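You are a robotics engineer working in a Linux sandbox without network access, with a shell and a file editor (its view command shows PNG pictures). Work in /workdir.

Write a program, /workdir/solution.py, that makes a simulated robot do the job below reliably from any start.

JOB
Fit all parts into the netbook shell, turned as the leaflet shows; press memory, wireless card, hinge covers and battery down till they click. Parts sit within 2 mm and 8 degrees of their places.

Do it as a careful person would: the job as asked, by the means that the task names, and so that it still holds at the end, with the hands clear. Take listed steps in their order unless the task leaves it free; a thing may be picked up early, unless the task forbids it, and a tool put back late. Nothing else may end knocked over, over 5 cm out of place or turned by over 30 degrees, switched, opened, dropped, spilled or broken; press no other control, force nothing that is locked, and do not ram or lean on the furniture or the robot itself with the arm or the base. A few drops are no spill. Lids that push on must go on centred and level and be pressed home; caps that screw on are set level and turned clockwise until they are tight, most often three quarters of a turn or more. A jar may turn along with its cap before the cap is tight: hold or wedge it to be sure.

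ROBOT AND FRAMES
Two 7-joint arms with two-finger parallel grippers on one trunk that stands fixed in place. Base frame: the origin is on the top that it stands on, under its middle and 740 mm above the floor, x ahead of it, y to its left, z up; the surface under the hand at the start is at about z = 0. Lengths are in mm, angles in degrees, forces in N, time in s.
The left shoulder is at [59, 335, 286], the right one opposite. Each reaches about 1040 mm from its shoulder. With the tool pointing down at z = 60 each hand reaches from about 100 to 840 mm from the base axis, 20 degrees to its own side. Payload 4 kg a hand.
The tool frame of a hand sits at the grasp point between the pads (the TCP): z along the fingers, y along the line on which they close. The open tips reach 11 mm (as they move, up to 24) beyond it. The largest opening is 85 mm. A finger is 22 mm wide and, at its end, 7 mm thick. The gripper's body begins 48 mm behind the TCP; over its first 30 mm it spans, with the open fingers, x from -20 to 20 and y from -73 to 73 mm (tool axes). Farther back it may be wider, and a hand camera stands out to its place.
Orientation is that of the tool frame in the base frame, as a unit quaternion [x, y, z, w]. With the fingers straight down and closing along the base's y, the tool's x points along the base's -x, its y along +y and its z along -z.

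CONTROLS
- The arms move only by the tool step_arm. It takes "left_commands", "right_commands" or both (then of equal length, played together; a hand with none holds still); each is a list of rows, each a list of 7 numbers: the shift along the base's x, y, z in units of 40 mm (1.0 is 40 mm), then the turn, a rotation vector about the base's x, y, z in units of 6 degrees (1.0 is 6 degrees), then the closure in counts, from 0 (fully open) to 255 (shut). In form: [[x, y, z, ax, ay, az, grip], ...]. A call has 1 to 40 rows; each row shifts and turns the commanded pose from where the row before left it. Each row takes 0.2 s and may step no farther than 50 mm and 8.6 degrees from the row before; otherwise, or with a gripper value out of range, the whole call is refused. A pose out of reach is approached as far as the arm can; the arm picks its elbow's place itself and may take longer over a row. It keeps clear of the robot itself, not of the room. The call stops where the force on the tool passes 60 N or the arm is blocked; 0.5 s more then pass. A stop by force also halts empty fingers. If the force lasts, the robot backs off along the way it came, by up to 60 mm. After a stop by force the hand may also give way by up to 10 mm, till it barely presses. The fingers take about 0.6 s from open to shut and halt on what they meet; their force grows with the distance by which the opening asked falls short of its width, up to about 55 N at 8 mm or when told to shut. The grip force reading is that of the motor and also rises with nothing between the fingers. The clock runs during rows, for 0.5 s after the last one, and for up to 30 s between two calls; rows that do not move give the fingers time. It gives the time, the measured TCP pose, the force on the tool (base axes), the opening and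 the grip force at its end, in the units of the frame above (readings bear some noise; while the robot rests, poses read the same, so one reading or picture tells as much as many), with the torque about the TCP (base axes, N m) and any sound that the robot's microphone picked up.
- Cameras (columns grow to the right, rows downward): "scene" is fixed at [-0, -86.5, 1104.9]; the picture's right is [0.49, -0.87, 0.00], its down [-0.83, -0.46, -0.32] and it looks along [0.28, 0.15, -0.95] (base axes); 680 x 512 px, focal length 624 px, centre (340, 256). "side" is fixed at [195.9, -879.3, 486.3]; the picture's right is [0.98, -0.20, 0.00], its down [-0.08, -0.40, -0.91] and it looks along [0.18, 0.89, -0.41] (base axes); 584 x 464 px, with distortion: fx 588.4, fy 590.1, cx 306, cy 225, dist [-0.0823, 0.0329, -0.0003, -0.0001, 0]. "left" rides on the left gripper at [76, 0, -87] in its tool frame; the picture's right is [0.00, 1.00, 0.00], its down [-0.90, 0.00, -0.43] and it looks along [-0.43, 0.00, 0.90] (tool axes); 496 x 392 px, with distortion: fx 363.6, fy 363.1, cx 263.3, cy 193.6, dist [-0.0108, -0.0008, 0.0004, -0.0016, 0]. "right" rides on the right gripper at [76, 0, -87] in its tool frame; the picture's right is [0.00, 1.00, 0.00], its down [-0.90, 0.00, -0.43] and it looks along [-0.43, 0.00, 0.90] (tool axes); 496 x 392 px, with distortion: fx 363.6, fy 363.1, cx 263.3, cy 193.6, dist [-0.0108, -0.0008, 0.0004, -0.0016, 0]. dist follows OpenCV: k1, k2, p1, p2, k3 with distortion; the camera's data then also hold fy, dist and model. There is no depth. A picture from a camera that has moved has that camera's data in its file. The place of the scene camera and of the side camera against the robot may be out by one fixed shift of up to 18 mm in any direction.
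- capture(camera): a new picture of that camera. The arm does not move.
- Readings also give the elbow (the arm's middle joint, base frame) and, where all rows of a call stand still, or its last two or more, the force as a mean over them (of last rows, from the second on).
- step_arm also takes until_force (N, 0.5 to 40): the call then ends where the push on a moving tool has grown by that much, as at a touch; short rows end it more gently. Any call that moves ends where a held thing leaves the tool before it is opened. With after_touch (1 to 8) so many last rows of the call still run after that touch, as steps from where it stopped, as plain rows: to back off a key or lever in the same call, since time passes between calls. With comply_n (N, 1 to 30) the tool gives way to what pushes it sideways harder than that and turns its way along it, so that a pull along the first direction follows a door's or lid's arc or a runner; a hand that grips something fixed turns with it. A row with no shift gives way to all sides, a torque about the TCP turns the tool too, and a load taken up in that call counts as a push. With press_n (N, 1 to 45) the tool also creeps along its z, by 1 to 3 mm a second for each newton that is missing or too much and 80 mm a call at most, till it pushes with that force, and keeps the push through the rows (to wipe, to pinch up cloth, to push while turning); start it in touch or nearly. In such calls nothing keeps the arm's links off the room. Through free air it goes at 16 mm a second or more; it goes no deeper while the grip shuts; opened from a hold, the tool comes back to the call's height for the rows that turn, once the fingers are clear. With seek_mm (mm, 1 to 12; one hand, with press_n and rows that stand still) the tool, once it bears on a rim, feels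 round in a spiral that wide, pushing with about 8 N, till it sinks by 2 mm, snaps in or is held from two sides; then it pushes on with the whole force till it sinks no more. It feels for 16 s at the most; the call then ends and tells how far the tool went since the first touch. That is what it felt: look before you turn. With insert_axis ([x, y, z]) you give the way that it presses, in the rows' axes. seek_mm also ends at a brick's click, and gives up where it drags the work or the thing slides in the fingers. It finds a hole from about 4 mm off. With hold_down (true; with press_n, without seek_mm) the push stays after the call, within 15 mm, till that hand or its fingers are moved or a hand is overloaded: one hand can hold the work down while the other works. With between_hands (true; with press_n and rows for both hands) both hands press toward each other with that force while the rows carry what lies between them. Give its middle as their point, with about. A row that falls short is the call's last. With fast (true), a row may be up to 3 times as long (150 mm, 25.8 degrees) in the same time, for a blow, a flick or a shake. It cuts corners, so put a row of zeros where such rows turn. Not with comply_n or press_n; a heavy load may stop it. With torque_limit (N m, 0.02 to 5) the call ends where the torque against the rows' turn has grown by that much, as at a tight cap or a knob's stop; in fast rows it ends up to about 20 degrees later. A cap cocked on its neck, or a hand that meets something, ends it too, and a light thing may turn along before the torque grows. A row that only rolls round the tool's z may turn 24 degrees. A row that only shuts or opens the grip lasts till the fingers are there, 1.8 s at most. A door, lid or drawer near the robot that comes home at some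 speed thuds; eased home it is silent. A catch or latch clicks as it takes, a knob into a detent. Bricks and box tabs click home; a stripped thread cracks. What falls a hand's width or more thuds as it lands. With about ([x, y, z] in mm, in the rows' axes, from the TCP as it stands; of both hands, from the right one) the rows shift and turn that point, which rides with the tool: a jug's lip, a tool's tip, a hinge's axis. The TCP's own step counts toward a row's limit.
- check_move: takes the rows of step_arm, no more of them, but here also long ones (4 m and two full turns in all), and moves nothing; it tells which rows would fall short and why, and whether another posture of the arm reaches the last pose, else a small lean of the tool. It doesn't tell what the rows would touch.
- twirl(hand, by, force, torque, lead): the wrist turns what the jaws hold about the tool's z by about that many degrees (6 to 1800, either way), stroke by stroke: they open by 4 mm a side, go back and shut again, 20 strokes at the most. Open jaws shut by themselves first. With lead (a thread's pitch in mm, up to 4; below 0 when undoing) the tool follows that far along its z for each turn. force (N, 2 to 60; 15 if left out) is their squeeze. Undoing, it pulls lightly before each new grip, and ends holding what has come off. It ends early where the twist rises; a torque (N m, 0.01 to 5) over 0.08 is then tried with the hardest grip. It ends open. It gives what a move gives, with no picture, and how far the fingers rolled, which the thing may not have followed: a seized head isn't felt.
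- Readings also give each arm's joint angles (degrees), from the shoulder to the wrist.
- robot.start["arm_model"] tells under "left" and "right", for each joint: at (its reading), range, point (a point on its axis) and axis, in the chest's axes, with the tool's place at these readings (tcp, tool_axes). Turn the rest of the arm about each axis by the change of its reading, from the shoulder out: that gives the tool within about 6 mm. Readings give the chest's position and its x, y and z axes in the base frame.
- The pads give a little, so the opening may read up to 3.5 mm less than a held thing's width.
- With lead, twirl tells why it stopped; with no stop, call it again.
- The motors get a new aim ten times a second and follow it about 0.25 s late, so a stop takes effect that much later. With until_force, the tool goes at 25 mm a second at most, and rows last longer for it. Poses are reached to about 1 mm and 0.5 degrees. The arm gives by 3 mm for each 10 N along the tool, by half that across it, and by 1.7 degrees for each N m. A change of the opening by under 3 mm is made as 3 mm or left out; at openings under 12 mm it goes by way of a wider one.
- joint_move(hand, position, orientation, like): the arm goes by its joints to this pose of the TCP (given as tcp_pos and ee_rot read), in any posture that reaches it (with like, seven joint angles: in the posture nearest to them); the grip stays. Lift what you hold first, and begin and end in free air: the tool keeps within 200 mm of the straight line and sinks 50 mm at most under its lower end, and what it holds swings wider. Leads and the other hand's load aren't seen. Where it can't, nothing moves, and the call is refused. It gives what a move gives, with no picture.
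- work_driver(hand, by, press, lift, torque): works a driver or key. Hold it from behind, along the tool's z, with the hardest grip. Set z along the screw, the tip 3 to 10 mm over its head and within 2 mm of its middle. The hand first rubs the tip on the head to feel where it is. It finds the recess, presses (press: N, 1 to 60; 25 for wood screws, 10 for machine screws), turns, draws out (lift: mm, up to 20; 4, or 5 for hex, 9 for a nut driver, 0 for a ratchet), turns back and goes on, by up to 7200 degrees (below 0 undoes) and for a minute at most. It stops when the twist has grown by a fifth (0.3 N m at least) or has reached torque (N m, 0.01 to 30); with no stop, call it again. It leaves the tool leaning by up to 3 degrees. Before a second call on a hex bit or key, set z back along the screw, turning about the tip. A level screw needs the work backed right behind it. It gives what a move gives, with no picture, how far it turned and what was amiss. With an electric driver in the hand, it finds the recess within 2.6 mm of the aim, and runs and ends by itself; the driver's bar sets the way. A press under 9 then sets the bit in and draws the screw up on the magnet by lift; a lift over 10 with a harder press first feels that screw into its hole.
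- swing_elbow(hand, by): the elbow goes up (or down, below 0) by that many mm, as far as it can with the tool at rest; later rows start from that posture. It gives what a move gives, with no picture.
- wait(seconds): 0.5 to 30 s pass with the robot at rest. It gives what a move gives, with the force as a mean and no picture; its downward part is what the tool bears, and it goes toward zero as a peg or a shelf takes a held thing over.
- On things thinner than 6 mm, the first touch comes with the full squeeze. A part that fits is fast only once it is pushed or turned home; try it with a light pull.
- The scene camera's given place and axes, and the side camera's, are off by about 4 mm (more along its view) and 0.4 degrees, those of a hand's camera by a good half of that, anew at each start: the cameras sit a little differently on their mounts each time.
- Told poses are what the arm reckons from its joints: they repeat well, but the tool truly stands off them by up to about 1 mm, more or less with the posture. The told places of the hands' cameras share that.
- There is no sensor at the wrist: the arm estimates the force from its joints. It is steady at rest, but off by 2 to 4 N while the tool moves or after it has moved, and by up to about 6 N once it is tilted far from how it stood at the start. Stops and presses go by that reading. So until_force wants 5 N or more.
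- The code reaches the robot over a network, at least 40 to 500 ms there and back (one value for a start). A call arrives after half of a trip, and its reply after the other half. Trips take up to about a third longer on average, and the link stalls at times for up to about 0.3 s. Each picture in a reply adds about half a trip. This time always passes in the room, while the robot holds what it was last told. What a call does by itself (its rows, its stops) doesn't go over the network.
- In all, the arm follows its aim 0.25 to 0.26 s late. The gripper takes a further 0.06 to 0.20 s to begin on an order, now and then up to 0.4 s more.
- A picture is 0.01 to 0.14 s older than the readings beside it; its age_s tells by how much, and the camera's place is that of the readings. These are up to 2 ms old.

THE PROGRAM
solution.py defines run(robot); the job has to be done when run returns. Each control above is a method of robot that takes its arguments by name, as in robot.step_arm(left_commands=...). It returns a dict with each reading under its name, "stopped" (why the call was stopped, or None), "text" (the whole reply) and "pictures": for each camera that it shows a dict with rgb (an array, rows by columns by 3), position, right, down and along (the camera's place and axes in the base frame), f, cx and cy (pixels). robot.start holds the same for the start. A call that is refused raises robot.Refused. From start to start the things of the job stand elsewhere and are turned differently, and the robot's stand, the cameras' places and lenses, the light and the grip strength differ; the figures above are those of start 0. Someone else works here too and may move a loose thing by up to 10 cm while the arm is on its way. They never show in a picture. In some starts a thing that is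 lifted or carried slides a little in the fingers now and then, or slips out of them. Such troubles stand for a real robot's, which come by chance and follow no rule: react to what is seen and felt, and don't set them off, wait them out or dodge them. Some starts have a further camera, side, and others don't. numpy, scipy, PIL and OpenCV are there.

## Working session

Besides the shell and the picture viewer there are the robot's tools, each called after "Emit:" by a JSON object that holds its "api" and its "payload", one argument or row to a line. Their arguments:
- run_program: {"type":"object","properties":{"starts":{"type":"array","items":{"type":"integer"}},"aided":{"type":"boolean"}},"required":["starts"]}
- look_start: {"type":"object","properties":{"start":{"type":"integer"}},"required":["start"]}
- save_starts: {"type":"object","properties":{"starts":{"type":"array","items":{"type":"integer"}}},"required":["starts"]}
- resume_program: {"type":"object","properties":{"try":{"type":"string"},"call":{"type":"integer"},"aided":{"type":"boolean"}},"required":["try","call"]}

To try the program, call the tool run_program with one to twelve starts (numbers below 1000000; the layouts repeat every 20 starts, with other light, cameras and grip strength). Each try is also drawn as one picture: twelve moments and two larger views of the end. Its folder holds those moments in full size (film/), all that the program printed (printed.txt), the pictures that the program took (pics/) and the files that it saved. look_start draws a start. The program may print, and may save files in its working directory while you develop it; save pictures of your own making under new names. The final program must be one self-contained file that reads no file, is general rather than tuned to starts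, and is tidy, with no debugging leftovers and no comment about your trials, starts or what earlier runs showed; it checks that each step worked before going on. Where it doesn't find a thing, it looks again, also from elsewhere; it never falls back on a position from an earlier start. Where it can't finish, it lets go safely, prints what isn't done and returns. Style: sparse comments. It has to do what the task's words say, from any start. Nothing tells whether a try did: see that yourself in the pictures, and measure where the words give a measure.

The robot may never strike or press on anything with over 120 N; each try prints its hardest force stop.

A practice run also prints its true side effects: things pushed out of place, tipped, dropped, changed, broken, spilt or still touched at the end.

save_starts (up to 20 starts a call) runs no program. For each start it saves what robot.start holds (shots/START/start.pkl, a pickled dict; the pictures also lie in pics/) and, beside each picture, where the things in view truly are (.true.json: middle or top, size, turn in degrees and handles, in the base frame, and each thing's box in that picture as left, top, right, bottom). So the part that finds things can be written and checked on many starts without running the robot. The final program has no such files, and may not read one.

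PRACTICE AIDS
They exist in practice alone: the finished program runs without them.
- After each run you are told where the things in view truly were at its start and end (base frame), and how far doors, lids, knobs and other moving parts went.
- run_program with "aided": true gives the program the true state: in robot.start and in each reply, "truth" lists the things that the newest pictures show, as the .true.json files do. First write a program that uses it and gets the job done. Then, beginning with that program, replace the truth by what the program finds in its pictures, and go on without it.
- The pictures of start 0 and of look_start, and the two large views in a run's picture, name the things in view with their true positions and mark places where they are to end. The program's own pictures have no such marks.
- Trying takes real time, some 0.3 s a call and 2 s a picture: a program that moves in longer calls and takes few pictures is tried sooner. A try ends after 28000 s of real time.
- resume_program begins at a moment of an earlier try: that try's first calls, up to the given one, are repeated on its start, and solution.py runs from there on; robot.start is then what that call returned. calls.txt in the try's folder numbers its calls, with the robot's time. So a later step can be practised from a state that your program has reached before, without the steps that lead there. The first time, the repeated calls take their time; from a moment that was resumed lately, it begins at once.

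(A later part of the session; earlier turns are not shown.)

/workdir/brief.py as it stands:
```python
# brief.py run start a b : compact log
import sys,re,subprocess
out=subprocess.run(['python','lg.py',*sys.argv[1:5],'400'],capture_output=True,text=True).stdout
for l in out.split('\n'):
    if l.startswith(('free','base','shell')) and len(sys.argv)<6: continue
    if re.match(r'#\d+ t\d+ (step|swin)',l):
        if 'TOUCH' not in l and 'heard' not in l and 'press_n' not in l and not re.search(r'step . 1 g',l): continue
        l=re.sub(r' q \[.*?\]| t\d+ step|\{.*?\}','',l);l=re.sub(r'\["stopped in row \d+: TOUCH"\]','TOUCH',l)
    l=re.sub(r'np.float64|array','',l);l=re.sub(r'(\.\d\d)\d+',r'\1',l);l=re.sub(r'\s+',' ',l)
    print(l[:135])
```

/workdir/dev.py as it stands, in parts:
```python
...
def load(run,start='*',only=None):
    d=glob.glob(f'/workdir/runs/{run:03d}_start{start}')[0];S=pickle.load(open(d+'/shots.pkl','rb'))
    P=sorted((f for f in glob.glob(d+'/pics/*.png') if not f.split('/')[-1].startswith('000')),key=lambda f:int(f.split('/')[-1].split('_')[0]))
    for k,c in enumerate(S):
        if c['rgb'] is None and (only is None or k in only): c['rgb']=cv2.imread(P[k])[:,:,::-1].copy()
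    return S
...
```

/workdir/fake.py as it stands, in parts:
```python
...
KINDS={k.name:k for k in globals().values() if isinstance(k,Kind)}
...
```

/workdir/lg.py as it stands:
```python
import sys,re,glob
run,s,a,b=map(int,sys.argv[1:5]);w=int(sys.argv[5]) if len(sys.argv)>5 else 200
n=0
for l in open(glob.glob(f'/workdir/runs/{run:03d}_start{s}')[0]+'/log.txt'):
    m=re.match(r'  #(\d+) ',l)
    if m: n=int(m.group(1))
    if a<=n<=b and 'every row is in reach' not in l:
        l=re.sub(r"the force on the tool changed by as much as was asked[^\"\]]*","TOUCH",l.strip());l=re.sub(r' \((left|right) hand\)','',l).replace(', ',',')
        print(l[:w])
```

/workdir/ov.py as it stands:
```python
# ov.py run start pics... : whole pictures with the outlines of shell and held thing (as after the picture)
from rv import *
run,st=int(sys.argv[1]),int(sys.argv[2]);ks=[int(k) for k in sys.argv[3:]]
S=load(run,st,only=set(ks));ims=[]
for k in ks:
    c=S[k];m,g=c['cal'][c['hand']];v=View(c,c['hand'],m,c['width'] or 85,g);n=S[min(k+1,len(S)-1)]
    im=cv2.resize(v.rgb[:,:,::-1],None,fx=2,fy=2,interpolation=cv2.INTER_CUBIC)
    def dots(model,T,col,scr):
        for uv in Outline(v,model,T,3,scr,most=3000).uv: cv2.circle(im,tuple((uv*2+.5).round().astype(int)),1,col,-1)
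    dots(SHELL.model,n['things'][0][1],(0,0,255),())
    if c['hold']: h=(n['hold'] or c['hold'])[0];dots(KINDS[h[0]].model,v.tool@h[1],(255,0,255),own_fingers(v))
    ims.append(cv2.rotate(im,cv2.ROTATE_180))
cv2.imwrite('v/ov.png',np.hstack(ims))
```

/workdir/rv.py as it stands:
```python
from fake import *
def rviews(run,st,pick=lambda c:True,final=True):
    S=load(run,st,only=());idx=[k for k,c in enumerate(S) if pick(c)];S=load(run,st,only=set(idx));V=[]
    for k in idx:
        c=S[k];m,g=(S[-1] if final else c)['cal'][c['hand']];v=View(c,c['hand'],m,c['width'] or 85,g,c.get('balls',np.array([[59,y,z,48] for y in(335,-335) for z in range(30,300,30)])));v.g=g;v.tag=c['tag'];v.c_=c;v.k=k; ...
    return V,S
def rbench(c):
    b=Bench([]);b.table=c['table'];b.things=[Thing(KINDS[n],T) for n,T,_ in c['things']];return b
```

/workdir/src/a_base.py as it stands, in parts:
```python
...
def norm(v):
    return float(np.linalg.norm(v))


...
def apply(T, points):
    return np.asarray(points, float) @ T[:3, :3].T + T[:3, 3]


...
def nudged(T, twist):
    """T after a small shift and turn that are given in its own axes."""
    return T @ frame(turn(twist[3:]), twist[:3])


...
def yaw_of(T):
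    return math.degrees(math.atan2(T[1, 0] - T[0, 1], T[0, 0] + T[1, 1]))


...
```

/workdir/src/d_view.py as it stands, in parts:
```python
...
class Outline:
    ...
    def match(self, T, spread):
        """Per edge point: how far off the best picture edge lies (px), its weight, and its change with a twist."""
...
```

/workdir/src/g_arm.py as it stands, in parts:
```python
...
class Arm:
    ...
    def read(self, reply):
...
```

```bash
cd /workdir && export OMP_NUM_THREADS=1 OPENBLAS_NUM_THREADS=1 && python brief.py 15 7 835 935 x | cut -c1-120 | grep -v "^free"
```

```text
#836 pic 200 left hover
in hand s0.53 n220 [ 1.1 -0.08 -0.13 0.11 -1.58 -0.65]
shell s0.80 n135 [-0.13 0.48 -0.02 0. -0.01 0.03]
off [ 0.01 -0.76 0.33] [0.66 0.94 0.65]
#838 pic 201 left hover
in hand s0.51 n220 [ 1.12 -0.07 -0.1 0.11 -1.6 -0.68]
shell s0.78 n137 [-0.43 0.09 0.08 0.01 -0. 0.18]
off [-0.12 -0.77 0.39] [0.63 0.95 0.6 ]
down 1.96 [0.24 0.07 1.97] [-3.3 2.5 7.9]
#843 pic 202 left hover
in hand s0.52 n220 [ 1.21 -0.03 -0.13 0.13 -2.22 -0.76]
shell s0.77 n127 [-0.73 0.13 0.04 -0.01 0. 0.32]
off [ 0.02 -0.67 0.2 ] [0.64 0.95 0.97]
#845 pic 203 left hover
in hand s0.58 n219 [ 1.2 -0.23 -0.17 0.11 -2.23 -0.47]
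shell s0.80 n151 [ 0.03 0.03 -0.07 -0.01 0.01 -0.02]
off [-0.47 -0.79 0.58] [0.94 1. 1.1 ]
#847 pic 204 left hover
in hand s0.57 n220 [ 1.2 -0.18 -0.19 0.09 -2.28 -0.51]
shell s0.80 n148 [-0.45 -0.04 0.14 0.02 -0.02 0.19]
off [-0.28 -0.98 0.41] [0.4 1.01 0.59]
#849 pic 205 left hover
in hand s0.57 n220 [ 1.28 -0.13 -0.07 0.13 -2.36 -0.64]
shell s0.76 n130 [ 0.09 0.12 -0.06 -0.01 0.01 0.06]
off [-0.08 -0.64 0.37] [0.62 0.83 0.69]
#851 pic 206 left hover
in hand s0.56 n220 [ 1.23 -0.07 -0.14 0.14 -2.29 -0.68]
shell s0.78 n133 [-0.42 0.28 -0.01 -0. -0. 0.05]
off [-0.04 -0.63 0.39] [0.56 0.77 0.52]
#853 pic 207 left hover
in hand s0.55 n220 [ 1.26 -0.07 -0.1 0.13 -2.31 -0.7 ]
shell s0.80 n138 [-0.66 0.03 0.09 -0.01 0.01 0.18]
off [-0.08 -1.07 0.03] [0.56 1.27 0.4 ]
#855 pic 208 left hover
in hand s0.54 n220 [ 1.23 -0.03 -0.14 0.13 -2.28 -0.73]
shell s0.79 n140 [ 0.06 0.05 0.07 0.01 -0. 0.05]
off [ 0.01 -0.67 -0.09] [0.65 0.88 0.58]
down 1.87 [ 0.54 -0.11 1.87] [-4.4 2.1 8. ]
#858 l 3 g148 [417.7,-91.1,46.9] F [3.1,-0.9,5.6] w 44.0 46.1 ['the left tool went since the first touch: [0.4,2.9,0.4]'
sought 2.27 [1.04 2.89 2.27] [ 3.1 -0.9 5.6]
#861 pic 209 left hover
in hand s0.53 n222 [ 0.96 -0.12 -0.78 0.14 -3.03 -0.42]
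shell s0.21 n138 [-0.78 -0.32 -0.17 -0. 0.01 0.3 ]
off [-0.64 0.82 0.47] [2.28 1.27 1.74]
#863 pic 210 left hover
in hand s0.47 n221 [-0.04 -0.08 -0.71 0.07 -1.34 -0.07]
shell s0.23 n144 [-0.08 0.54 0.04 -0. 0.01 -0.29]
off [ 0.52 -0.14 1.74] [0.77 0.48 5.13]
#865 pic 211 left hover
in hand s0.56 n221 [ 0.64 0.25 -0.8 -0.02 -2.02 0.07]
shell s0.23 n149 [-1.43 0.35 0.08 0. 0.01 -0.26]
off [ 0.67 -0.53 1.67] [1.26 0.67 1.86]
#867 pic 212 left hover
in hand s0.60 n221 [ 0.09 0.06 -1.43 0.03 -1.4 -0.06]
slid s0.69 n222 [-0.26 0.05 -2.02 0. -1.21 -0.1 ]
shell s0.24 n151 [-0.32 0.46 0.33 0. 0.01 -0.18]
off [-0.35 0.29 0.56] [1.06 0.71 2.07]
#869 pic 213 left hover
in hand s0.67 n222 [-0.13 0.01 0.04 0.01 0.7 0.03]
shell s0.24 n165 [-1.55 0.71 -0.3 -0. 0.01 -0.05]
off [0.28 0.22 0.23] [0.4 0.49 1.87]
#871 pic 214 left hover
in hand s0.70 n220 [-0.32 0.01 0.07 0.02 1.14 0.03]
shell s0.22 n168 [-1.4 0.23 0.02 -0.01 0.02 0.33]
off [0.26 0.31 0.39] [0.43 0.59 1.95]
#873 pic 215 left hover
in hand s0.70 n220 [-0.42 0.01 0.16 0.01 1.74 0.06]
shell s0.23 n148 [-1.4 0.54 0.07 -0. 0.01 -0.18]
off [0.53 0.41 0.3 ] [0.64 0.7 1.93]
#875 l 4 g148 [416.6,-94.2,50.5] F [-0.8,1.1,1.7] w 44.0 46.5 TOUCH
down 3.73 [-0.1 0.34 3.74] [-0.8 1.1 1.7]
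#876 l 3 g148 [420.5,-96.2,46.7] F [-1.0,0.7,5.7] w 44.0 46.1 ['the left tool went since the first touch: [3.7,-1.5,-3.9
sought -0.06 [ 3.8 -1.66 -0.06] [-1. 0.7 5.7]
#877 l 1 g148 [420.5,-96.2,46.7] F [-1.0,0.7,5.6] w 44.0 46.3
#878 l 1 g113 [420.4,-95.8,46.7] F [-1.7,0.8,-0.1] w 47.2 0.0
#879 l 1 g113 [420.4,-95.8,46.7] F [-1.7,0.8,-0.1] w 47.2 0.0
#883 pic 216 left check battery
#886 pic 217 left check battery
shell s0.54 n1000 [-3.91 3.59 -0.14 -0.06 -0.03 1.61]
sits battery s0.57 n683 [ 0.21 -1.2 0.94 -0.46 -1.19 -0.7 ]
==== PRESS memory module
#889 pic 218 left press
shell s0.75 n500 [ 0. 0.49 -0.16 0.02 0.06 -0. ]
base s0.47 n500 [-0.07 0.01 0. -0.01 0.01 -0.24]
press [ 0.21 0.41 -0.35] [ 0.4 -0.1 2.9]
press [ 0.21 0.21 -0.45] [-0.4 1. 7. ]
press [ 0.21 0.11 -0.65] [-1.2 2.2 11.1]
press [ 0.21 0.01 -0.75] [-1.7 3.3 15.3]
press [ 0.21 -0.19 -0.75] [-2.4 4.5 19.5]
press [ 0.31 -0.29 -0.85] [-2.6 5. 21.7]
press [ 0.31 -0.29 -0.95] [-3.2 4.7 25. ]
press [ 0.41 -0.39 -1.05] [-3.8 5.7 29. ]
#899 l 3 g255 [324.4,-64.6,45.2] F [-3.3,7.0,32.0] w 0.0 37.0 ['heard: snap']
press [ 0.21 -0.09 -1.85] [-3.3 7. 32. ]
==== PRESS wireless card
#904 pic 219 left press
shell s0.66 n500 [ 0.38 0.23 -0.07 0.01 -0.02 -0. ]
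base s0.51 n479 [ 0.06 -0.19 -0.01 0. 0.01 -0.26]
press [-0.06 -0.24 -0.03] [-0.2 1. 1.4]
press [ 0.04 -0.54 -0.13] [-1. 2.1 5.8]
press [ 0.34 -0.34 -0.23] [-1.7 1.9 9.2]
press [ 0.44 -0.34 -0.43] [-2.4 2.6 12.7]
press [ 0.34 -0.44 -0.53] [-1.9 3.4 16.2]
press [ 0.44 -0.54 -0.63] [-2.1 3.9 17.9]
press [ 0.74 -1.04 -1.23] [-2.9 4.7 21.5]
#913 l 3 g255 [369.5,-83.1,45.3] F [-4.8,7.0,25.7] w 0.0 36.9 ['heard: snap']
press [ 0.54 -0.64 -1.83] [-4.8 7. 25.7]
==== PRESS hinge cover
#917 pic 220 left press
shell s0.82 n270 [-0.2 -0.14 0.02 0.02 0. -0.01]
base s0.76 n56 [ 0.16 0.06 -0.05 0. -0.01 -0.19]
press [-0.09 -0.2 -0.27] [0. 1.2 2.1]
press [ 0.11 -0.4 -0.47] [-0.4 1.6 5.4]
press [ 0.51 -0.7 -0.57] [-1.5 2.7 9.6]
press [ 0.51 -0.8 -0.67] [-1.2 3.3 13.1]
press [ 0.61 -0.9 -0.87] [-1.9 4.1 17.1]
press [ 0.81 -1. -0.97] [-2.6 3.4 20.7]
#925 l 3 g255 [413.9,24.7,55.0] F [-4.6,4.3,22.8] w 0.0 36.5 ['heard: snap']
press [ 0.71 -0.8 -2.07] [-4.6 4.3 22.8]
==== PRESS hinge cover
#929 pic 221 left press
shell s0.69 n477 [ 0.13 -0.29 0.09 -0.03 0. 0.04]
base s0.52 n108 [ 0.35 0.21 -0.05 0. -0. -0.15]
press [ 0.18 -0.05 -0.28] [-1. 1. 1.]
press [ 0.48 -0.45 -0.58] [-1.4 1.3 3.3]
press [ 0.48 -0.95 -0.68] [-1.2 1.9 5.1]
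press [ 0.48 -0.95 -0.78] [-1.4 1.8 7.4]
press [ 0.58 -0.95 -0.88] [-1.9 2.8 10.2]
```

```bash
cd /workdir && export OMP_NUM_THREADS=1 OPENBLAS_NUM_THREADS=1 && python lg.py 15 7 800 842 200 | cut -c1-170 | sed 's/ q \[.*\] {/ {/' ; python ov.py 15 7 200 208
```

```text
#800 pic 188 left check hinge cover
#802 t1123 step l 14 g1 [426.5,-192.5,81.9] F [-2.8,1.2,-0.9] w 84.8 0.1 q [36,55,-20,69,-4,52,75]
#803 pic 189 left check hinge cover
shell s0.63 n1000 [-0.23  0.28  0.08 -0.05 -0.02 -0.07]
base s0.53 n159 [ 0.06  0.5   0.   -0.   -0.    0.36]
sits hinge cover s0.73 n252 [-0.33 -0.58 -0.28 -1.42  0.53 -0.01]
==== FILL battery
#805 t1126 step l 11 g1 [170.9,-108.6,154.2] F [-0.5,0.5,-0.3] w 84.8 0.0 q [61,31,-21,98,13,54,72]
#806 pic 190 left inspect battery
#808 t1130 step l 15 g1 [213.5,-128.1,154.0] F [-2.1,1.9,-0.7] w 84.8 0.1 q [75,32,5,92,-3,56,-8]
#809 pic 191 left inspect battery
#811 t1134 step l 14 g1 [260.9,-81.5,141.6] F [-1.2,0.4,0.7] w 84.8 0.1 q [68,33,20,97,-28,60,-55]
#812 pic 192 left inspect battery
study battery 3 ('battery',array([ 200.29,-100.64,  19.01]),0,'c0.81 e0.75 q1.56')
PLAN battery ('left',32,np.float64(0.8),44,4.0,0.0,'seat',array([ 0.  , 0.  ,31.08]),0,0)
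#814 t1139 step l 18 g100 [199.4,-100.5,70.5] F [-0.1,1.6,0.2] w 51.5 0.2 q [71,37,-1,104,2,39,16]
#816 pic 193 left pregrasp
touch up battery s0.73 n1400 [-0.05  0.07  0.03 -0.01 -0.03 -0.01]
touch up battery s0.72 n284 [-0.38  0.07 -0.37 -0.01  0.01 -0.01]
#817 t1142 step l 9 g100 [200.9,-100.0,44.6] F [-0.9,1.2,0.6] w 51.5 0.1 {'until_force': 12}
#818 t1143 step l 4 g100 [200.5,-100.0,39.8] F [-0.9,0.5,0.7] w 51.5 0.0 {'until_force': 8}
at grasp [ 0.27  0.24  0.07  0.04 -0.04 -0.12]
#819 t1145 step l 1 g148 [200.4,-99.8,40.0] F [-0.2,1.6,-0.2] w 44.0 46.0 q [71,40,-1,105,2,35,16]
#820 t1145 step l 1 g148 [200.3,-99.8,40.0] F [-0.9,2.6,0.1] w 44.0 45.4 q [71,40,-1,105,2,35,16]
#821 t1147 step l 6 g148 [201.5,-100.0,74.6] F [-0.2,1.4,-3.5] w 44.0 45.4 q [71,36,-2,104,2,40,16]
#823 t1149 step l 8 g148 [415.8,-100.3,75.1] F [-0.7,1.3,-3.1] w 44.0 46.7 q [49,47,-2,80,2,53,38]
#824 pic 194 left carry
in hand s0.45 n220 [ 0.88 -0.2  -0.4   0.12 -1.28 -0.34]
free s0.61 n219 [-0.59  0.05 -2.43 -0.02  0.18 -0.02]
shell s0.64 n57 [-0.66  0.07 -0.35  0.06  0.01  0.01]
#825 t1152 step l 10 g148 [416.2,-100.3,48.4] F [-0.4,0.4,0.3] w 44.0 46.6 {'until_force': 12}
#826 pic 195 left hover
in hand s0.59 n220 [ 0.89 -0.1  -0.39  0.14 -1.32 -0.45]
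free s0.71 n219 [-0.51  0.08 -2.31 -0.02  0.1  -0.02]
shell s0.79 n143 [ 0.06 -0.47  0.16  0.02  0.03  0.17]
off [-0.06 -0.84  0.05] [0.88 1.08 0.39]
#827 t1154 step l 5 g148 [415.5,-98.9,48.4] F [-0.5,1.7,-0.8] w 44.0 46.0 {'until_force': 12}
#828 pic 196 left hover
in hand s0.55 n220 [ 1.11 -0.09 -0.09  0.12 -1.59 -0.65]
free s0.72 n221 [-0.55  0.05 -2.4  -0.02  0.06 -0.  ]
shell s0.79 n133 [-0.85 -0.29  0.27  0.01 -0.01  0.21]
off [-0.2  -0.99  0.56] [0.82 1.25 1.22]
#829 t1156 step l 5 g148 [415.7,-98.9,48.5] F [-3.2,0.7,1.1] w 44.0 46.1 {'until_force': 12}
#830 pic 197 left hover
in hand s0.50 n220 [ 1.05 -0.07 -0.17  0.11 -1.5  -0.62]
free s0.70 n219 [-0.53  0.06 -2.37 -0.01  0.07 -0.01]
shell s0.77 n142 [-0.1   0.    0.01 -0.01  0.01  0.02]
off [-0.13 -0.95  0.4 ] [0.55 1.07 0.66]
#831 t1158 step l 5 g148 [415.4,-98.4,48.5] F [-1.4,-0.5,0.5] w 44.0 46.3 {'until_force': 12}
#832 pic 198 left hover
in hand s0.51 n220 [ 1.09 -0.11 -0.13  0.09 -1.59 -0.59]
free s0.71 n221 [-0.49  0.07 -2.32 -0.02  0.01 -0.03]
shell s0.80 n145 [-0.56  0.18  0.13  0.01 -0.01  0.14]
off [-0.36 -0.68  0.45] [0.65 0.82 0.84]
#833 t1160 step l 5 g148 [415.5,-98.4,48.5] F [-2.3,1.0,2.2] w 44.0 46.7 {'until_force': 12}
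#834 pic 199 left hover
in hand s0.57 n220 [ 1.14 -0.28 -0.08  0.09 -1.64 -0.38]
free s0.69 n221 [-0.48  0.07 -2.3  -0.01  0.02 -0.04]
shell s0.80 n170 [ 0.15 -0.1  -0.15 -0.01  0.02  0.06]
off [-0.53 -0.83  0.38] [0.71 0.95 0.82]
#835 t1162 step l 5 g148 [416.1,-98.2,48.5] F [-3.1,1.3,2.3] w 44.0 46.2 {'until_force': 12}
#836 pic 200 left hover
in hand s0.53 n220 [ 1.1  -0.08 -0.13  0.11 -1.58 -0.65]
free s0.70 n222 [-0.53  0.04 -2.41 -0.03  0.02 -0.  ]
shell s0.80 n135 [-0.13  0.48 -0.02  0.   -0.01  0.03]
off [ 0.01 -0.76  0.33] [0.66 0.94 0.65]
#837 t1164 step l 5 g148 [416.1,-97.5,48.6] F [-2.4,0.0,1.6] w 44.0 46.7 {'until_force': 12}
#838 pic 201 left hover
in hand s0.51 n220 [ 1.12 -0.07 -0.1   0.11 -1.6  -0.68]
free s0.71 n221 [-0.5   0.04 -2.37 -0.03 -0.02 -0.02]
shell s0.78 n137 [-0.43  0.09  0.08  0.01 -0.    0.18]
off [-0.12 -0.77  0.39] [0.63 0.95 0.6 ]
#839 t1166 step l 5 g148 [416.2,-96.7,48.4] F [-4.0,-0.2,3.6] w 44.0 46.1 {'until_force': 12}
#840 t1167 step l 4 g148 [416.4,-96.7,46.7] F [-3.3,2.5,7.9] w 44.0 45.6 {'until_force': 9}
down 1.9676797339334584 [0.24 0.07 1.97] [-3.3  2.5  7.9]
#841 t1168 step l 4 g148 [416.4,-96.7,47.9] F [-0.8,-0.5,0.1] w 44.0 46.7 q [50,50,-2,80,3,52,36]
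#842 t1170 step l 7 g148 [416.6,-96.6,48.2] F [-1.2,2.1,-0.2] w 44.0 46.2 {'until_force': 12}
```

View /workdir/v/ov.png

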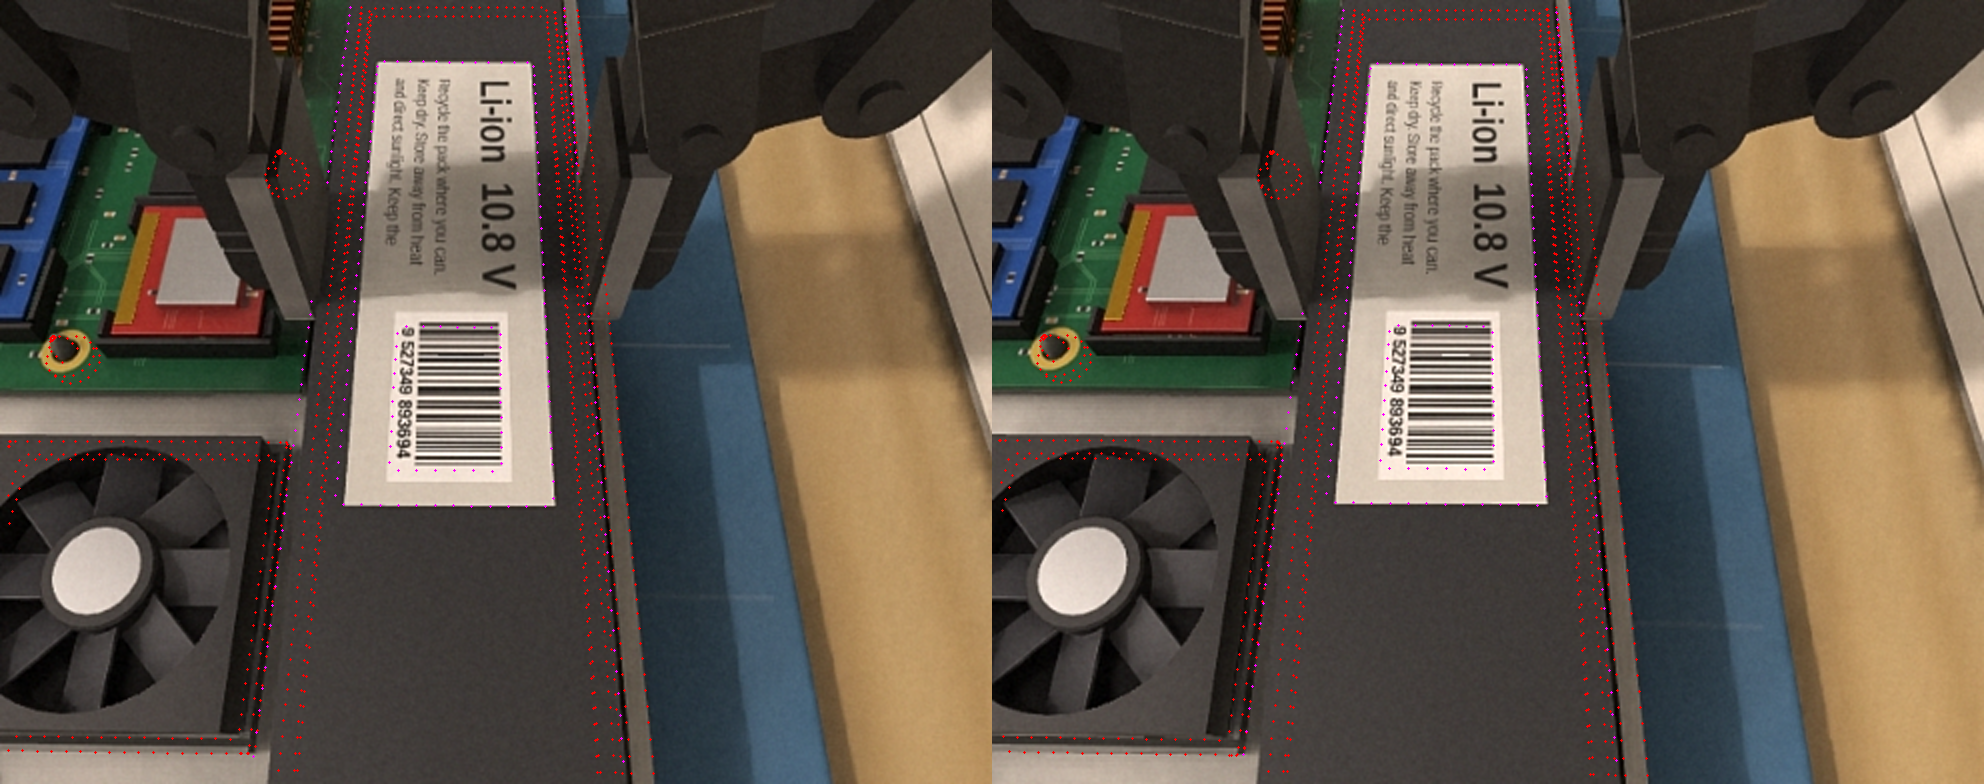

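```bash
cd /workdir && export OMP_NUM_THREADS=1 OPENBLAS_NUM_THREADS=1 && python brief.py 15 7 938 1030 x | cut -c1-120 | grep -v "^free" | awk '/^press/{n++; if(n%3) next} {print}' | head -70; grep -c . runs/015_start7/log.txt
```

```text
press [ 1.28 -1.35 -1.28] [-6. 8.6 25. ]
#941 l 3 g255 [427.5,-203.6,54.9] F [-6.8,9.1,27.9] w 0.0 37.4 ['heard: snap']
==== PRESS battery
#945 pic 222 left press
shell s0.76 n223 [-0.34 0.19 -0.11 0.05 -0.03 -0.02]
press [ 0.32 -0.4 0.79] [-3.8 3.5 8.1]
press [ 0.52 -0.6 0.69] [-4.1 4.7 15.8]
press [ 0.82 -0.8 0.49] [-6.9 7.9 26.1]
press [ 1.12 -1.5 0.29] [-9.8 11.2 36.5]
==== PRESS battery
#962 pic 223 left press
shell s0.80 n240 [ 1.24 0.57 0.18 -0.04 0.07 -0.05]
press [ 0.2 -0.14 -0.66] [-1.3 1.4 5.6]
press [ 0.3 -0.14 -0.86] [-3.7 4.6 16.4]
press [ 0.5 -0.44 -0.96] [-6.3 7.8 27.2]
press [ 0.9 -0.74 -0.96] [-7.6 9.5 37.3]
==== PRESS battery
#979 pic 224 left press
shell s0.60 n451 [ 0.65 0.3 0.12 -0.01 -0.04 -0.07]
press [0.66 0.06 1.25] [-2.8 3.4 7.3]
press [ 1.26 -0.74 1.15] [-4. 5.2 16.9]
press [ 1.46 -1.04 1.05] [-6.3 8.2 25.1]
press [ 1.66 -1.54 0.95] [-8.5 10. 34.4]
#996 pic 225 left review
#999 pic 226 left review
#1002 pic 227 left review
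#1005 pic 228 left review
shell s0.71 n2000 [ 0.74 0.46 -0.17 -0.01 -0.03 -0.1 ]
sits speaker s0.72 n406 [ 0.4 0. -0.14 0.36 -0.55 0.31]
sits speaker s0.80 n405 [0.42 0.43 0.08 0.16 0.18 0.09]
sits card reader s0.88 n484 [-0.39 -0.02 0.17 0.2 0.07 -0.03]
sits flash drive s0.83 n894 [ 0.43 0.37 -0.16 0.43 -0.01 0.04]
sits port board s0.72 n880 [ 0.43 0.14 -0.03 0.31 0.18 -0.39]
sits charging inlet s0.67 n333 [-0.26 -0.15 0.22 -0.02 -0.12 0.41]
sits drive buffer s0.85 n175 [ 0. 0.03 -0.05 0.2 -0.09 -0.15]
sits drive buffer s0.86 n161 [-0.15 0.06 0.01 0.31 0.34 -0.09]
sits main board s0.59 n2000 [-0.4 -0.19 -0.33 0.02 0.16 -0.19]
sits coin cell s0.93 n192 [ 0.35 -0.01 -0.45 -0.22 -1. -0.04]
sits wireless card s0.80 n651 [-0.25 -0.52 0.18 -1.47 0.18 -0.31]
sits memory module s0.82 n1438 [-0.39 -0.43 -0.01 -1.2 -0.05 -0.24]
sits fan s0.66 n853 [-0.33 -0.58 -0.1 -0.22 -0.12 -0.1 ]
sits heat sink s0.63 n635 [ 0.04 0.04 -0.17 0.26 -0.06 -0.55]
sits hinge s0.56 n213 [ 0.17 -1. 0.82 1.49 -0.56 -0.21]
sits hinge s0.45 n239 [ 0.41 0. -0.54 0.46 3.06 -0.18]
sits hinge cover s0.71 n321 [-0.48 -0.39 -0.19 0.78 -0.04 0.74]
sits hinge cover s0.50 n393 [ 0.18 0.25 0.12 0.03 -0.79 -0.53]
sits battery s0.55 n1386 [-0.39 -0.88 0.75 -0.43 -1.17 -0.42]
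==== PRESS battery
#1008 pic 229 left press
shell s0.73 n445 [ 0.06 0.01 0.16 0.02 -0. -0. ]
press [-0.23 -0.35 0.55] [-1.5 1.8 6.4]
press [-0.23 -0.55 0.35] [-4.4 5.1 16.9]
press [ 0.17 -0.85 0.35] [-5.5 6.4 26.5]
press [ 0.87 -1.15 0.25] [-8.3 9.6 37. ]
==== PRESS battery
#1025 pic 230 left press
shell s0.75 n497 [ 0.69 0.06 -0.05 0.01 0.01 -0.06]
press [-0.49 -0.54 -0.46] [-1.4 1.9 6.6]

1931
```

```bash
cd /workdir && export OMP_NUM_THREADS=1 OPENBLAS_NUM_THREADS=1 && cat > st2.py <<'EOF'
from fake import *
import re
D=collections.defaultdict(list);G=[]
for f in sum((glob.glob(f'runs/{int(r):03d}_start*/log.txt') for r in sys.argv[1:]),[]):
    L=open(f).read().split('\n');pic=None;kind=None
    for i,l in enumerate(L):
        m=re.match(r'\s*#\d+ pic (\d+)',l)
        if m: pic=int(m[1])
        m=re.match(r'PLAN (.*?) [\(N]',l)
        if m: kind=m[1]
        m=re.match(r'(sits|SITS NOT) (.*?) s(\d\.\d+) n(\d+) \[(.*)\]',l)
        if m:
            k=KINDS[m[2]];t=np.array(m[5].split(),float);c=np.array(list(itertools.product(*zip(k.model.low,k.model.high))))
            d=apply(nudged(np.eye(4),t),c)-c
            D[m[2]].append((np.abs(d[:,2]).max(),np.linalg.norm(d[:,:2],axis=1).max(),float(m[3]),f[5:-8],pic,m[1]))
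        m=re.match(r'in hand s(\d\.\d+) n(\d+) \[(.*)\]',l)
        if m:
            n=re.match(r'\s*free s(\d\.\d+) n(\d+) \[(.*)\]',L[i+1])
            G.append(((float(n[1])-float(m[1]))*int(m[2])**.5,f[5:-8],pic,kind,m[1],n[1],m[2],n[2],re.sub(r'\s+',' ',n[3]),'SLID' if 'slid' in L[i+2] else ''))
for k,v in D.items():
    z=sorted(v,key=lambda r:-r[0]);xy=sorted(v,key=lambda r:-r[1])
    print('%-15s n%d z med %.2f top'%(k,len(v),np.median([r[0] for r in v])),' '.join('%.1f(%s)'%(r[0],r[3][-7:].replace('start','').lstrip('45_')) for r in z[:5]),'| xy med %.2f'%np.median([r[1] for r in v]),' '.join('%.1f'%r[1] for r in xy[:5]),'| smin %.2f'%min(r[2] for r in v))
G.sort(key=lambda g:-g[0]);seen=collections.Counter()
for g in G:
    seen[g[1],g[3]]+=1
    if g[0]>.75 and seen[g[1],g[3]]<=2 and g[1].startswith(sys.argv[-1].zfill(3)): print('%.2f'%g[0],*g[1:])
EOF
python st2.py 15
```

```text
speaker         n60 z med 0.35 top 0.9(11) 0.8() 0.7(7) 0.7(7) 0.6(11) | xy med 0.44 0.8 0.8 0.8 0.8 0.7 | smin 0.58
card reader     n30 z med 0.25 top 0.8(11) 0.7(1) 0.5() 0.5(9) 0.5(9) | xy med 0.40 0.8 0.8 0.6 0.6 0.6 | smin 0.72
flash drive     n30 z med 0.31 top 1.3(11) 0.8(14) 0.6(8) 0.5(13) 0.5(10) | xy med 0.36 0.6 0.6 0.6 0.5 0.5 | smin 0.67
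port board      n26 z med 0.33 top 1.6(11) 1.0(7) 0.8(15) 0.6(12) 0.6(14) | xy med 0.54 1.1 0.9 0.7 0.7 0.7 | smin 0.59
charging inlet  n30 z med 0.33 top 1.4(11) 1.3(8) 0.8(7) 0.7(15) 0.7() | xy med 0.51 1.0 0.8 0.8 0.7 0.7 | smin 0.51
drive buffer    n60 z med 0.16 top 0.7(11) 0.6(1) 0.5(11) 0.5() 0.5(13) | xy med 0.40 0.8 0.7 0.7 0.7 0.7 | smin 0.64
main board      n30 z med 0.29 top 0.7() 0.7(14) 0.6(11) 0.6(15) 0.5(7) | xy med 0.53 0.9 0.7 0.7 0.7 0.7 | smin 0.47
coin cell       n26 z med 0.55 top 1.0(13) 1.0() 0.8(13) 0.7(13) 0.7(8) | xy med 0.37 1.0 0.8 0.7 0.6 0.6 | smin 0.74
wireless card   n30 z med 0.42 top 1.0(15) 0.7() 0.6(12) 0.6(7) 0.6(14) | xy med 0.43 0.8 0.7 0.7 0.7 0.7 | smin 0.65
memory module   n30 z med 0.31 top 0.7(15) 0.6(3) 0.6(14) 0.5(12) 0.5(11) | xy med 0.51 0.8 0.7 0.7 0.7 0.6 | smin 0.72
fan             n30 z med 0.29 top 1.4(7) 1.1(11) 0.6(8) 0.6() 0.5(13) | xy med 0.43 1.1 0.7 0.7 0.6 0.6 | smin 0.48
heat sink       n30 z med 0.43 top 1.1(11) 1.0(11) 1.0() 1.0(13) 0.9(15) | xy med 0.54 1.0 0.9 0.9 0.9 0.9 | smin 0.52
hinge           n64 z med 0.62 top 3.6(13) 2.2(7) 1.9(11) 1.8(7) 1.7(11) | xy med 0.77 2.3 1.8 1.8 1.8 1.6 | smin 0.36
hinge cover     n60 z med 0.35 top 0.9(11) 0.8() 0.8(7) 0.7(3) 0.7(11) | xy med 0.62 1.1 1.1 1.0 1.0 1.0 | smin 0.49
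battery         n30 z med 0.34 top 3.0(7) 2.8(7) 2.7(7) 2.6(7) 0.6(1) | xy med 0.43 2.4 1.7 1.3 0.8 0.7 | smin 0.53
6.04 015_start5 99 main board 0.22 0.49 500 500  0.49 0.2 -3.19 -0.31 -5.82 -0.34 SLID
3.45 015_start13 37 speaker 0.58 0.89 124 124 -0.44 0.03 -3.21 0.01 -1.27 -0.01 SLID
3.12 015_start7 210 battery 0.47 0.68 221 223  0.07 0.06 -2.08 0.02 -2.29 -0.22 
2.97 015_start7 197 battery 0.50 0.70 220 219 -0.53 0.06 -2.37 -0.01 0.07 -0.01 
1.50 015_start13 270 hinge 0.45 0.59 115 113 -2.09 -0.22 -1.41 -0.01 5.82 -0.22 
1.37 015_start3 140 wireless card 0.55 0.67 130 130  0.9 -0.06 -0.84 -0.02 2.22 -0.2  
1.35 015_start1 196 hinge cover 0.56 0.74 56 52  0.03 -0.86 1.06 -5.19 0.02 -0.1  
1.32 015_start12 131 drive buffer 0.53 0.87 15 10  0.33 -0.1 -0.39 -0.33 -1.06 0.03 
1.29 015_start15 198 hinge 0.52 0.64 115 112  1.86 -0.04 -0.59 -0.07 -5.51 0.16 
1.29 015_start15 199 hinge 0.54 0.66 115 112  1.68 -0.01 -0.29 -0.05 -5.32 0.16 
1.10 015_start14 170 memory module 0.68 0.74 335 336  0.19 0.08 1.49 -0.01 0.03 -0.09 
1.04 015_start9 217 hinge cover 0.58 0.72 55 53 -0.07 0.7 0.68 3.77 0.03 0.1  
1.01 015_start14 77 port board 0.56 0.64 160 162 -0.27 -0.54 2.41 -0.85 0.32 0.97 SLID
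0.97 015_start13 271 hinge 0.45 0.54 116 115 -0.75 -0.21 -1.59 0.02 0.83 -0.14 
0.95 015_start3 176 hinge 0.62 0.71 112 112 -1.45 0.28 0.13 0.08 6.36 -0.05 
0.95 015_start3 177 hinge 0.63 0.72 112 113 -1.66 0.29 -0.29 0.08 6.03 0.03 
0.94 015_start12 90 charging inlet 0.54 0.67 52 52  1.2 0.11 1.16 -0.01 -1.87 0.03 
0.92 015_start5 183 hinge cover 0.77 0.90 50 52 -0.09 -0.69 -0.74 6.37 -0.01 0.  
0.92 015_start7 130 memory module 0.68 0.73 336 336 -0.01 0.08 1.32 -0.08 0.65 0.02 
0.92 015_start14 168 memory module 0.68 0.73 335 336  0.19 0.08 1.49 -0.01 -0.06 -0.07 
0.90 015_start1 122 coin cell 0.59 0.74 36 36 -0.06 0.02 0.08 -1.96 1.16 0.01 
0.87 015_start7 38 speaker 0.65 0.73 118 106  0.04 0.22 0.03 -0.48 0.09 -0.11 
0.86 015_start10 170 hinge 0.68 0.76 115 113 -1.5 0.04 0.94 0.06 8.43 0.4  
0.79 015_start15 85 charging inlet 0.66 0.77 51 50 -0.64 0.02 -1.04 0.02 1.5 0.03 
0.78 015_start9 148 coin cell 0.73 0.86 36 36  0.18 -0.15 0.07 -1.88 -1.09 -0.02 
0.78 015_start3 131 coin cell 0.74 0.87 36 36  0.1 -0.16 -0.09 -0.6 -2.14 0.01 
```

```bash
cd /workdir && export OMP_NUM_THREADS=1 OPENBLAS_NUM_THREADS=1 && python brief.py 15 13 236 420 | cut -c1-135 | grep -v "pic .* inspect" | head -90
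```

```text
down 0.61 [-0.18 0.01 0.61] [ 0.5 -1. -1.5]
#237 r 1 g163 [339.0,-54.6,40.7] F [0.4,-0.9,-1.5] w 39.2 63.1
#238 r 1 g128 [339.0,-54.6,40.6] F [0.4,-1.0,-1.1] w 42.5 0.0
#239 r 1 g128 [339.0,-54.7,40.6] F [0.4,-1.0,-1.2] w 42.5 0.0
#243 pic 62 right check flash drive
#246 pic 63 right check flash drive
sits flash drive s0.88 n444 [-0.11 0.11 -0.29 0.02 -0.15 0.14]
==== FILL port board
study port board 3 ('port board',([ 545.65,-279.35, 10.44]),18,'c0.59 e0.72 q1.26')
PLAN port board ('right',30,(7.0),16,4.0,0.0,'seat',([13. , 5.82,31.4 ]),4,23)
#260 pic 67 right pregrasp
touch up port board s0.56 n1002 [-0. -0. 0. 0. 0.01 0. ]
touch up port board s0.04 n251 [-0.05 0.02 -0.04 0. -0.01 -0.04]
NOT TAKEN
study port board 3 ('port board',([ 545.73,-279.57, 9.98]),18,'c-0.80 e0.05 q-0.80')
#273 pic 71 right near
#276 pic 72 right near
#279 pic 73 right near
seen port board [ 611.58 -342.5 5.47] c0.43 e0.79 s0.00 q1.23 3
not port board [ 566.42 -154.14 24.5 ] c0.22 e0.26 s0.02 q0.42 3
not port board [ 569.54 -157.77 34.1 ] c0.23 e0.28 s0.02 q0.29 3
not port board [ 572.8 -166.25 32.42] c0.24 e0.16 s0.00 q0.20 3
study port board 3 ('port board',([ 611.74,-342.5 , 5.81]),0,'c0.59 e0.74 q1.33')
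PLAN drive buffer ('right',0,(2.4),11,4.0,0.0,([ 462.5 ,-207.5 , 7.38]),([ 0. , 0. ,27.5]),0,0)
study drive buffer 3 ('drive buffer',([ 531.72,-361.54, 6.06]),0,'c0.59 e0.86 q1.45')
BARRED
PLAN drive buffer ('right',672,(4.4),11,4.0,0.0,([ 462.5 ,-207.5 , 7.38]),([ 0. , 0. ,27.5]),0,0)
study drive buffer 3 ('drive buffer',([ 531.71,-361.4 , 6.08]),0,'c0.59 e0.80 q1.39')
BARRED
PLAN drive buffer ('right',384,(6.4),11,4.0,0.0,([ 462.5 ,-207.5 , 7.38]),([ 0. , 0. ,27.5]),0,0)
study drive buffer 3 ('drive buffer',([ 531.8 ,-361.56, 6.4 ]),0,'c0.59 e0.88 q1.46')
BARRED
PLAN drive buffer ('right',640,(8.7),11,4.0,0.0,([ 462.5 ,-207.5 , 7.38]),([ 0. , 0. ,27.5]),0,0)
study drive buffer 3 ('drive buffer',([ 531.67,-361.74, 5.96]),0,'c0.60 e0.85 q1.44')
#334 pic 89 right pregrasp
touch up drive buffer s0.83 n201 [-0.07 0.06 0.09 0.02 0.02 -0.27]
touch up drive buffer s0.83 n56 [-0.07 0.12 0.16 -0. -0. 0.25]
#336 r 8 g199 [532.4,-360.7,32.3] F [-1.7,-1.6,-0.3] w 18.9 0.1 TOUCH
#337 r 4 g199 [532.5,-360.7,32.3] F [-1.2,-0.5,-0.5] w 18.9 0.0 TOUCH
at grasp [-0.54 0.38 -4.77 0.11 0.24 0.05]
#338 r 1 g199 [532.4,-360.7,32.3] F [-1.4,-0.5,-0.8] w 18.9 0.0
#339 r 1 g199 [532.4,-360.7,32.3] F [-1.5,-0.3,-0.9] w 18.9 0.0
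NOT TAKEN
study port board 3 ('port board',([ 611.72,-342.56, 5.52]),0,'c0.54 e0.67 q1.20')
PLAN drive buffer ('right',256,(8.4),11,4.0,0.0,([ 462.5 ,-207.5 , 7.38]),([ 0. , 0. ,27.5]),0,0)
study drive buffer 3 ('drive buffer',([ 531.84,-361.61, 6.03]),0,'c0.54 e0.87 q1.39')
BARRED
PLAN drive buffer ('right',352,(10.6),11,4.0,0.0,([ 462.5 ,-207.5 , 7.38]),([ 0. , 0. ,27.5]),0,0)
study drive buffer 3 ('drive buffer',([ 531.8 ,-361.58, 6.23]),0,'c0.58 e0.83 q1.41')
#375 pic 99 right pregrasp
touch up drive buffer s0.86 n198 [-0.03 -0.07 0. -0.03 0. -0.53]
touch up drive buffer s0.86 n55 [ 0.03 -0.12 0.06 -0.01 -0. -0.02]
#377 r 8 g199 [531.3,-361.0,32.4] F [-1.8,-1.9,-0.7] w 18.5 0.1 TOUCH
#378 r 5 g199 [531.4,-360.8,32.4] F [-1.8,-2.0,-1.0] w 18.9 0.1 TOUCH
at grasp [ 0.45 0.21 -5. 0.21 0.27 0.17]
#379 r 1 g199 [531.4,-360.8,32.4] F [-1.7,-1.9,-1.1] w 18.9 0.0
#380 r 1 g199 [531.4,-360.8,32.4] F [-1.7,-1.9,-1.2] w 18.9 0.1
NOT TAKEN
study port board 3 ('port board',([ 611.86,-342.6 , 5.28]),0,'c0.55 e0.73 q1.28')
PLAN drive buffer ('right',736,(10.6),11,4.0,0.0,([ 462.5 ,-207.5 , 7.38]),([ 0. , 0. ,27.5]),0,0)
study drive buffer 3 ('drive buffer',([ 531.7 ,-361.43, 6.43]),0,'c0.55 e0.86 q1.40')
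BARRED
PLAN drive buffer ('left',611,(11.1),11,4.0,0.0,([ 267.5 ,-182.5 , 7.38]),([-6.33,-6.33,27.09]),34,34)
study drive buffer 3 ('drive buffer',([ 531.78,-361.62, 6.67]),0,'c0.58 e0.79 q1.36')
#417 pic 109 left own view
#420 pic 110 left own view
```

```bash
cd /workdir && export OMP_NUM_THREADS=1 OPENBLAS_NUM_THREADS=1 && ls runs/015_start13/ runs/015_start13/film | head -30; python - <<'EOF'
from rv import *
S=load(15,13,only={71,72,73,74,89,90});ims=[cv2.rotate(S[k]['rgb'][:,:,::-1],cv2.ROTATE_180) for k in (71,72,73,74,89,90)]
cv2.imwrite('v/a.png',np.vstack([np.hstack(ims[:3]),np.hstack(ims[3:])]))
print(S[74]['things'][0][1][:3,3],yaw_of(S[74]['things'][0][1]),S[74]['table'])
for n,T,s in S[74]['things']:
    if not s: print(n,T[:3,3],round(yaw_of(T)))
EOF
```

```text
runs/015_start13/:
calls.txt
film
film.png
log.txt
pics
printed.txt
shots.pkl
solution.py

runs/015_start13/film:
00_0s.png
01_62s.png
02_154s.png
03_240s.png
04_372s.png
05_577s.png
06_899s.png
07_1110s.png
08_1371s.png
09_1691s.png
10_2195s.png
11_2568s.png
[402.78  -0.49   7.73] -90.03905052129744 -0.6189246486758941
shell [402.78  -0.49   7.73] -90
mat [370.4   -0.28  -0.63] -90
battery [192.46   5.24   6.77] -120
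main board [468.05 255.84  13.94] -90
heat sink [371.94 212.68   7.73] -95
memory module [305.15 290.66  15.66] -90
fan [370.18 305.89   8.51] 94
hinge [ 369.52 -221.48    8.25] 86
hinge [ 411.5  -307.48    7.55] 135
coin cell [245.18 315.61  15.23] 3
wireless card [308.42 200.72  15.79] -84
charging inlet [ 332.54 -311.52    8.62] -45
foam pad [ 488.33 -299.97    7.94] 0
hinge cover [ 357.55 -376.65   -0.43] 115
hinge cover [ 177.84 -346.32   -0.88] 112
drive buffer [ 414.66 -349.61    8.  ] 180
drive buffer [ 531.62 -361.83    0.08] -159
port board [ 611.57 -342.46   -0.53] 84
```

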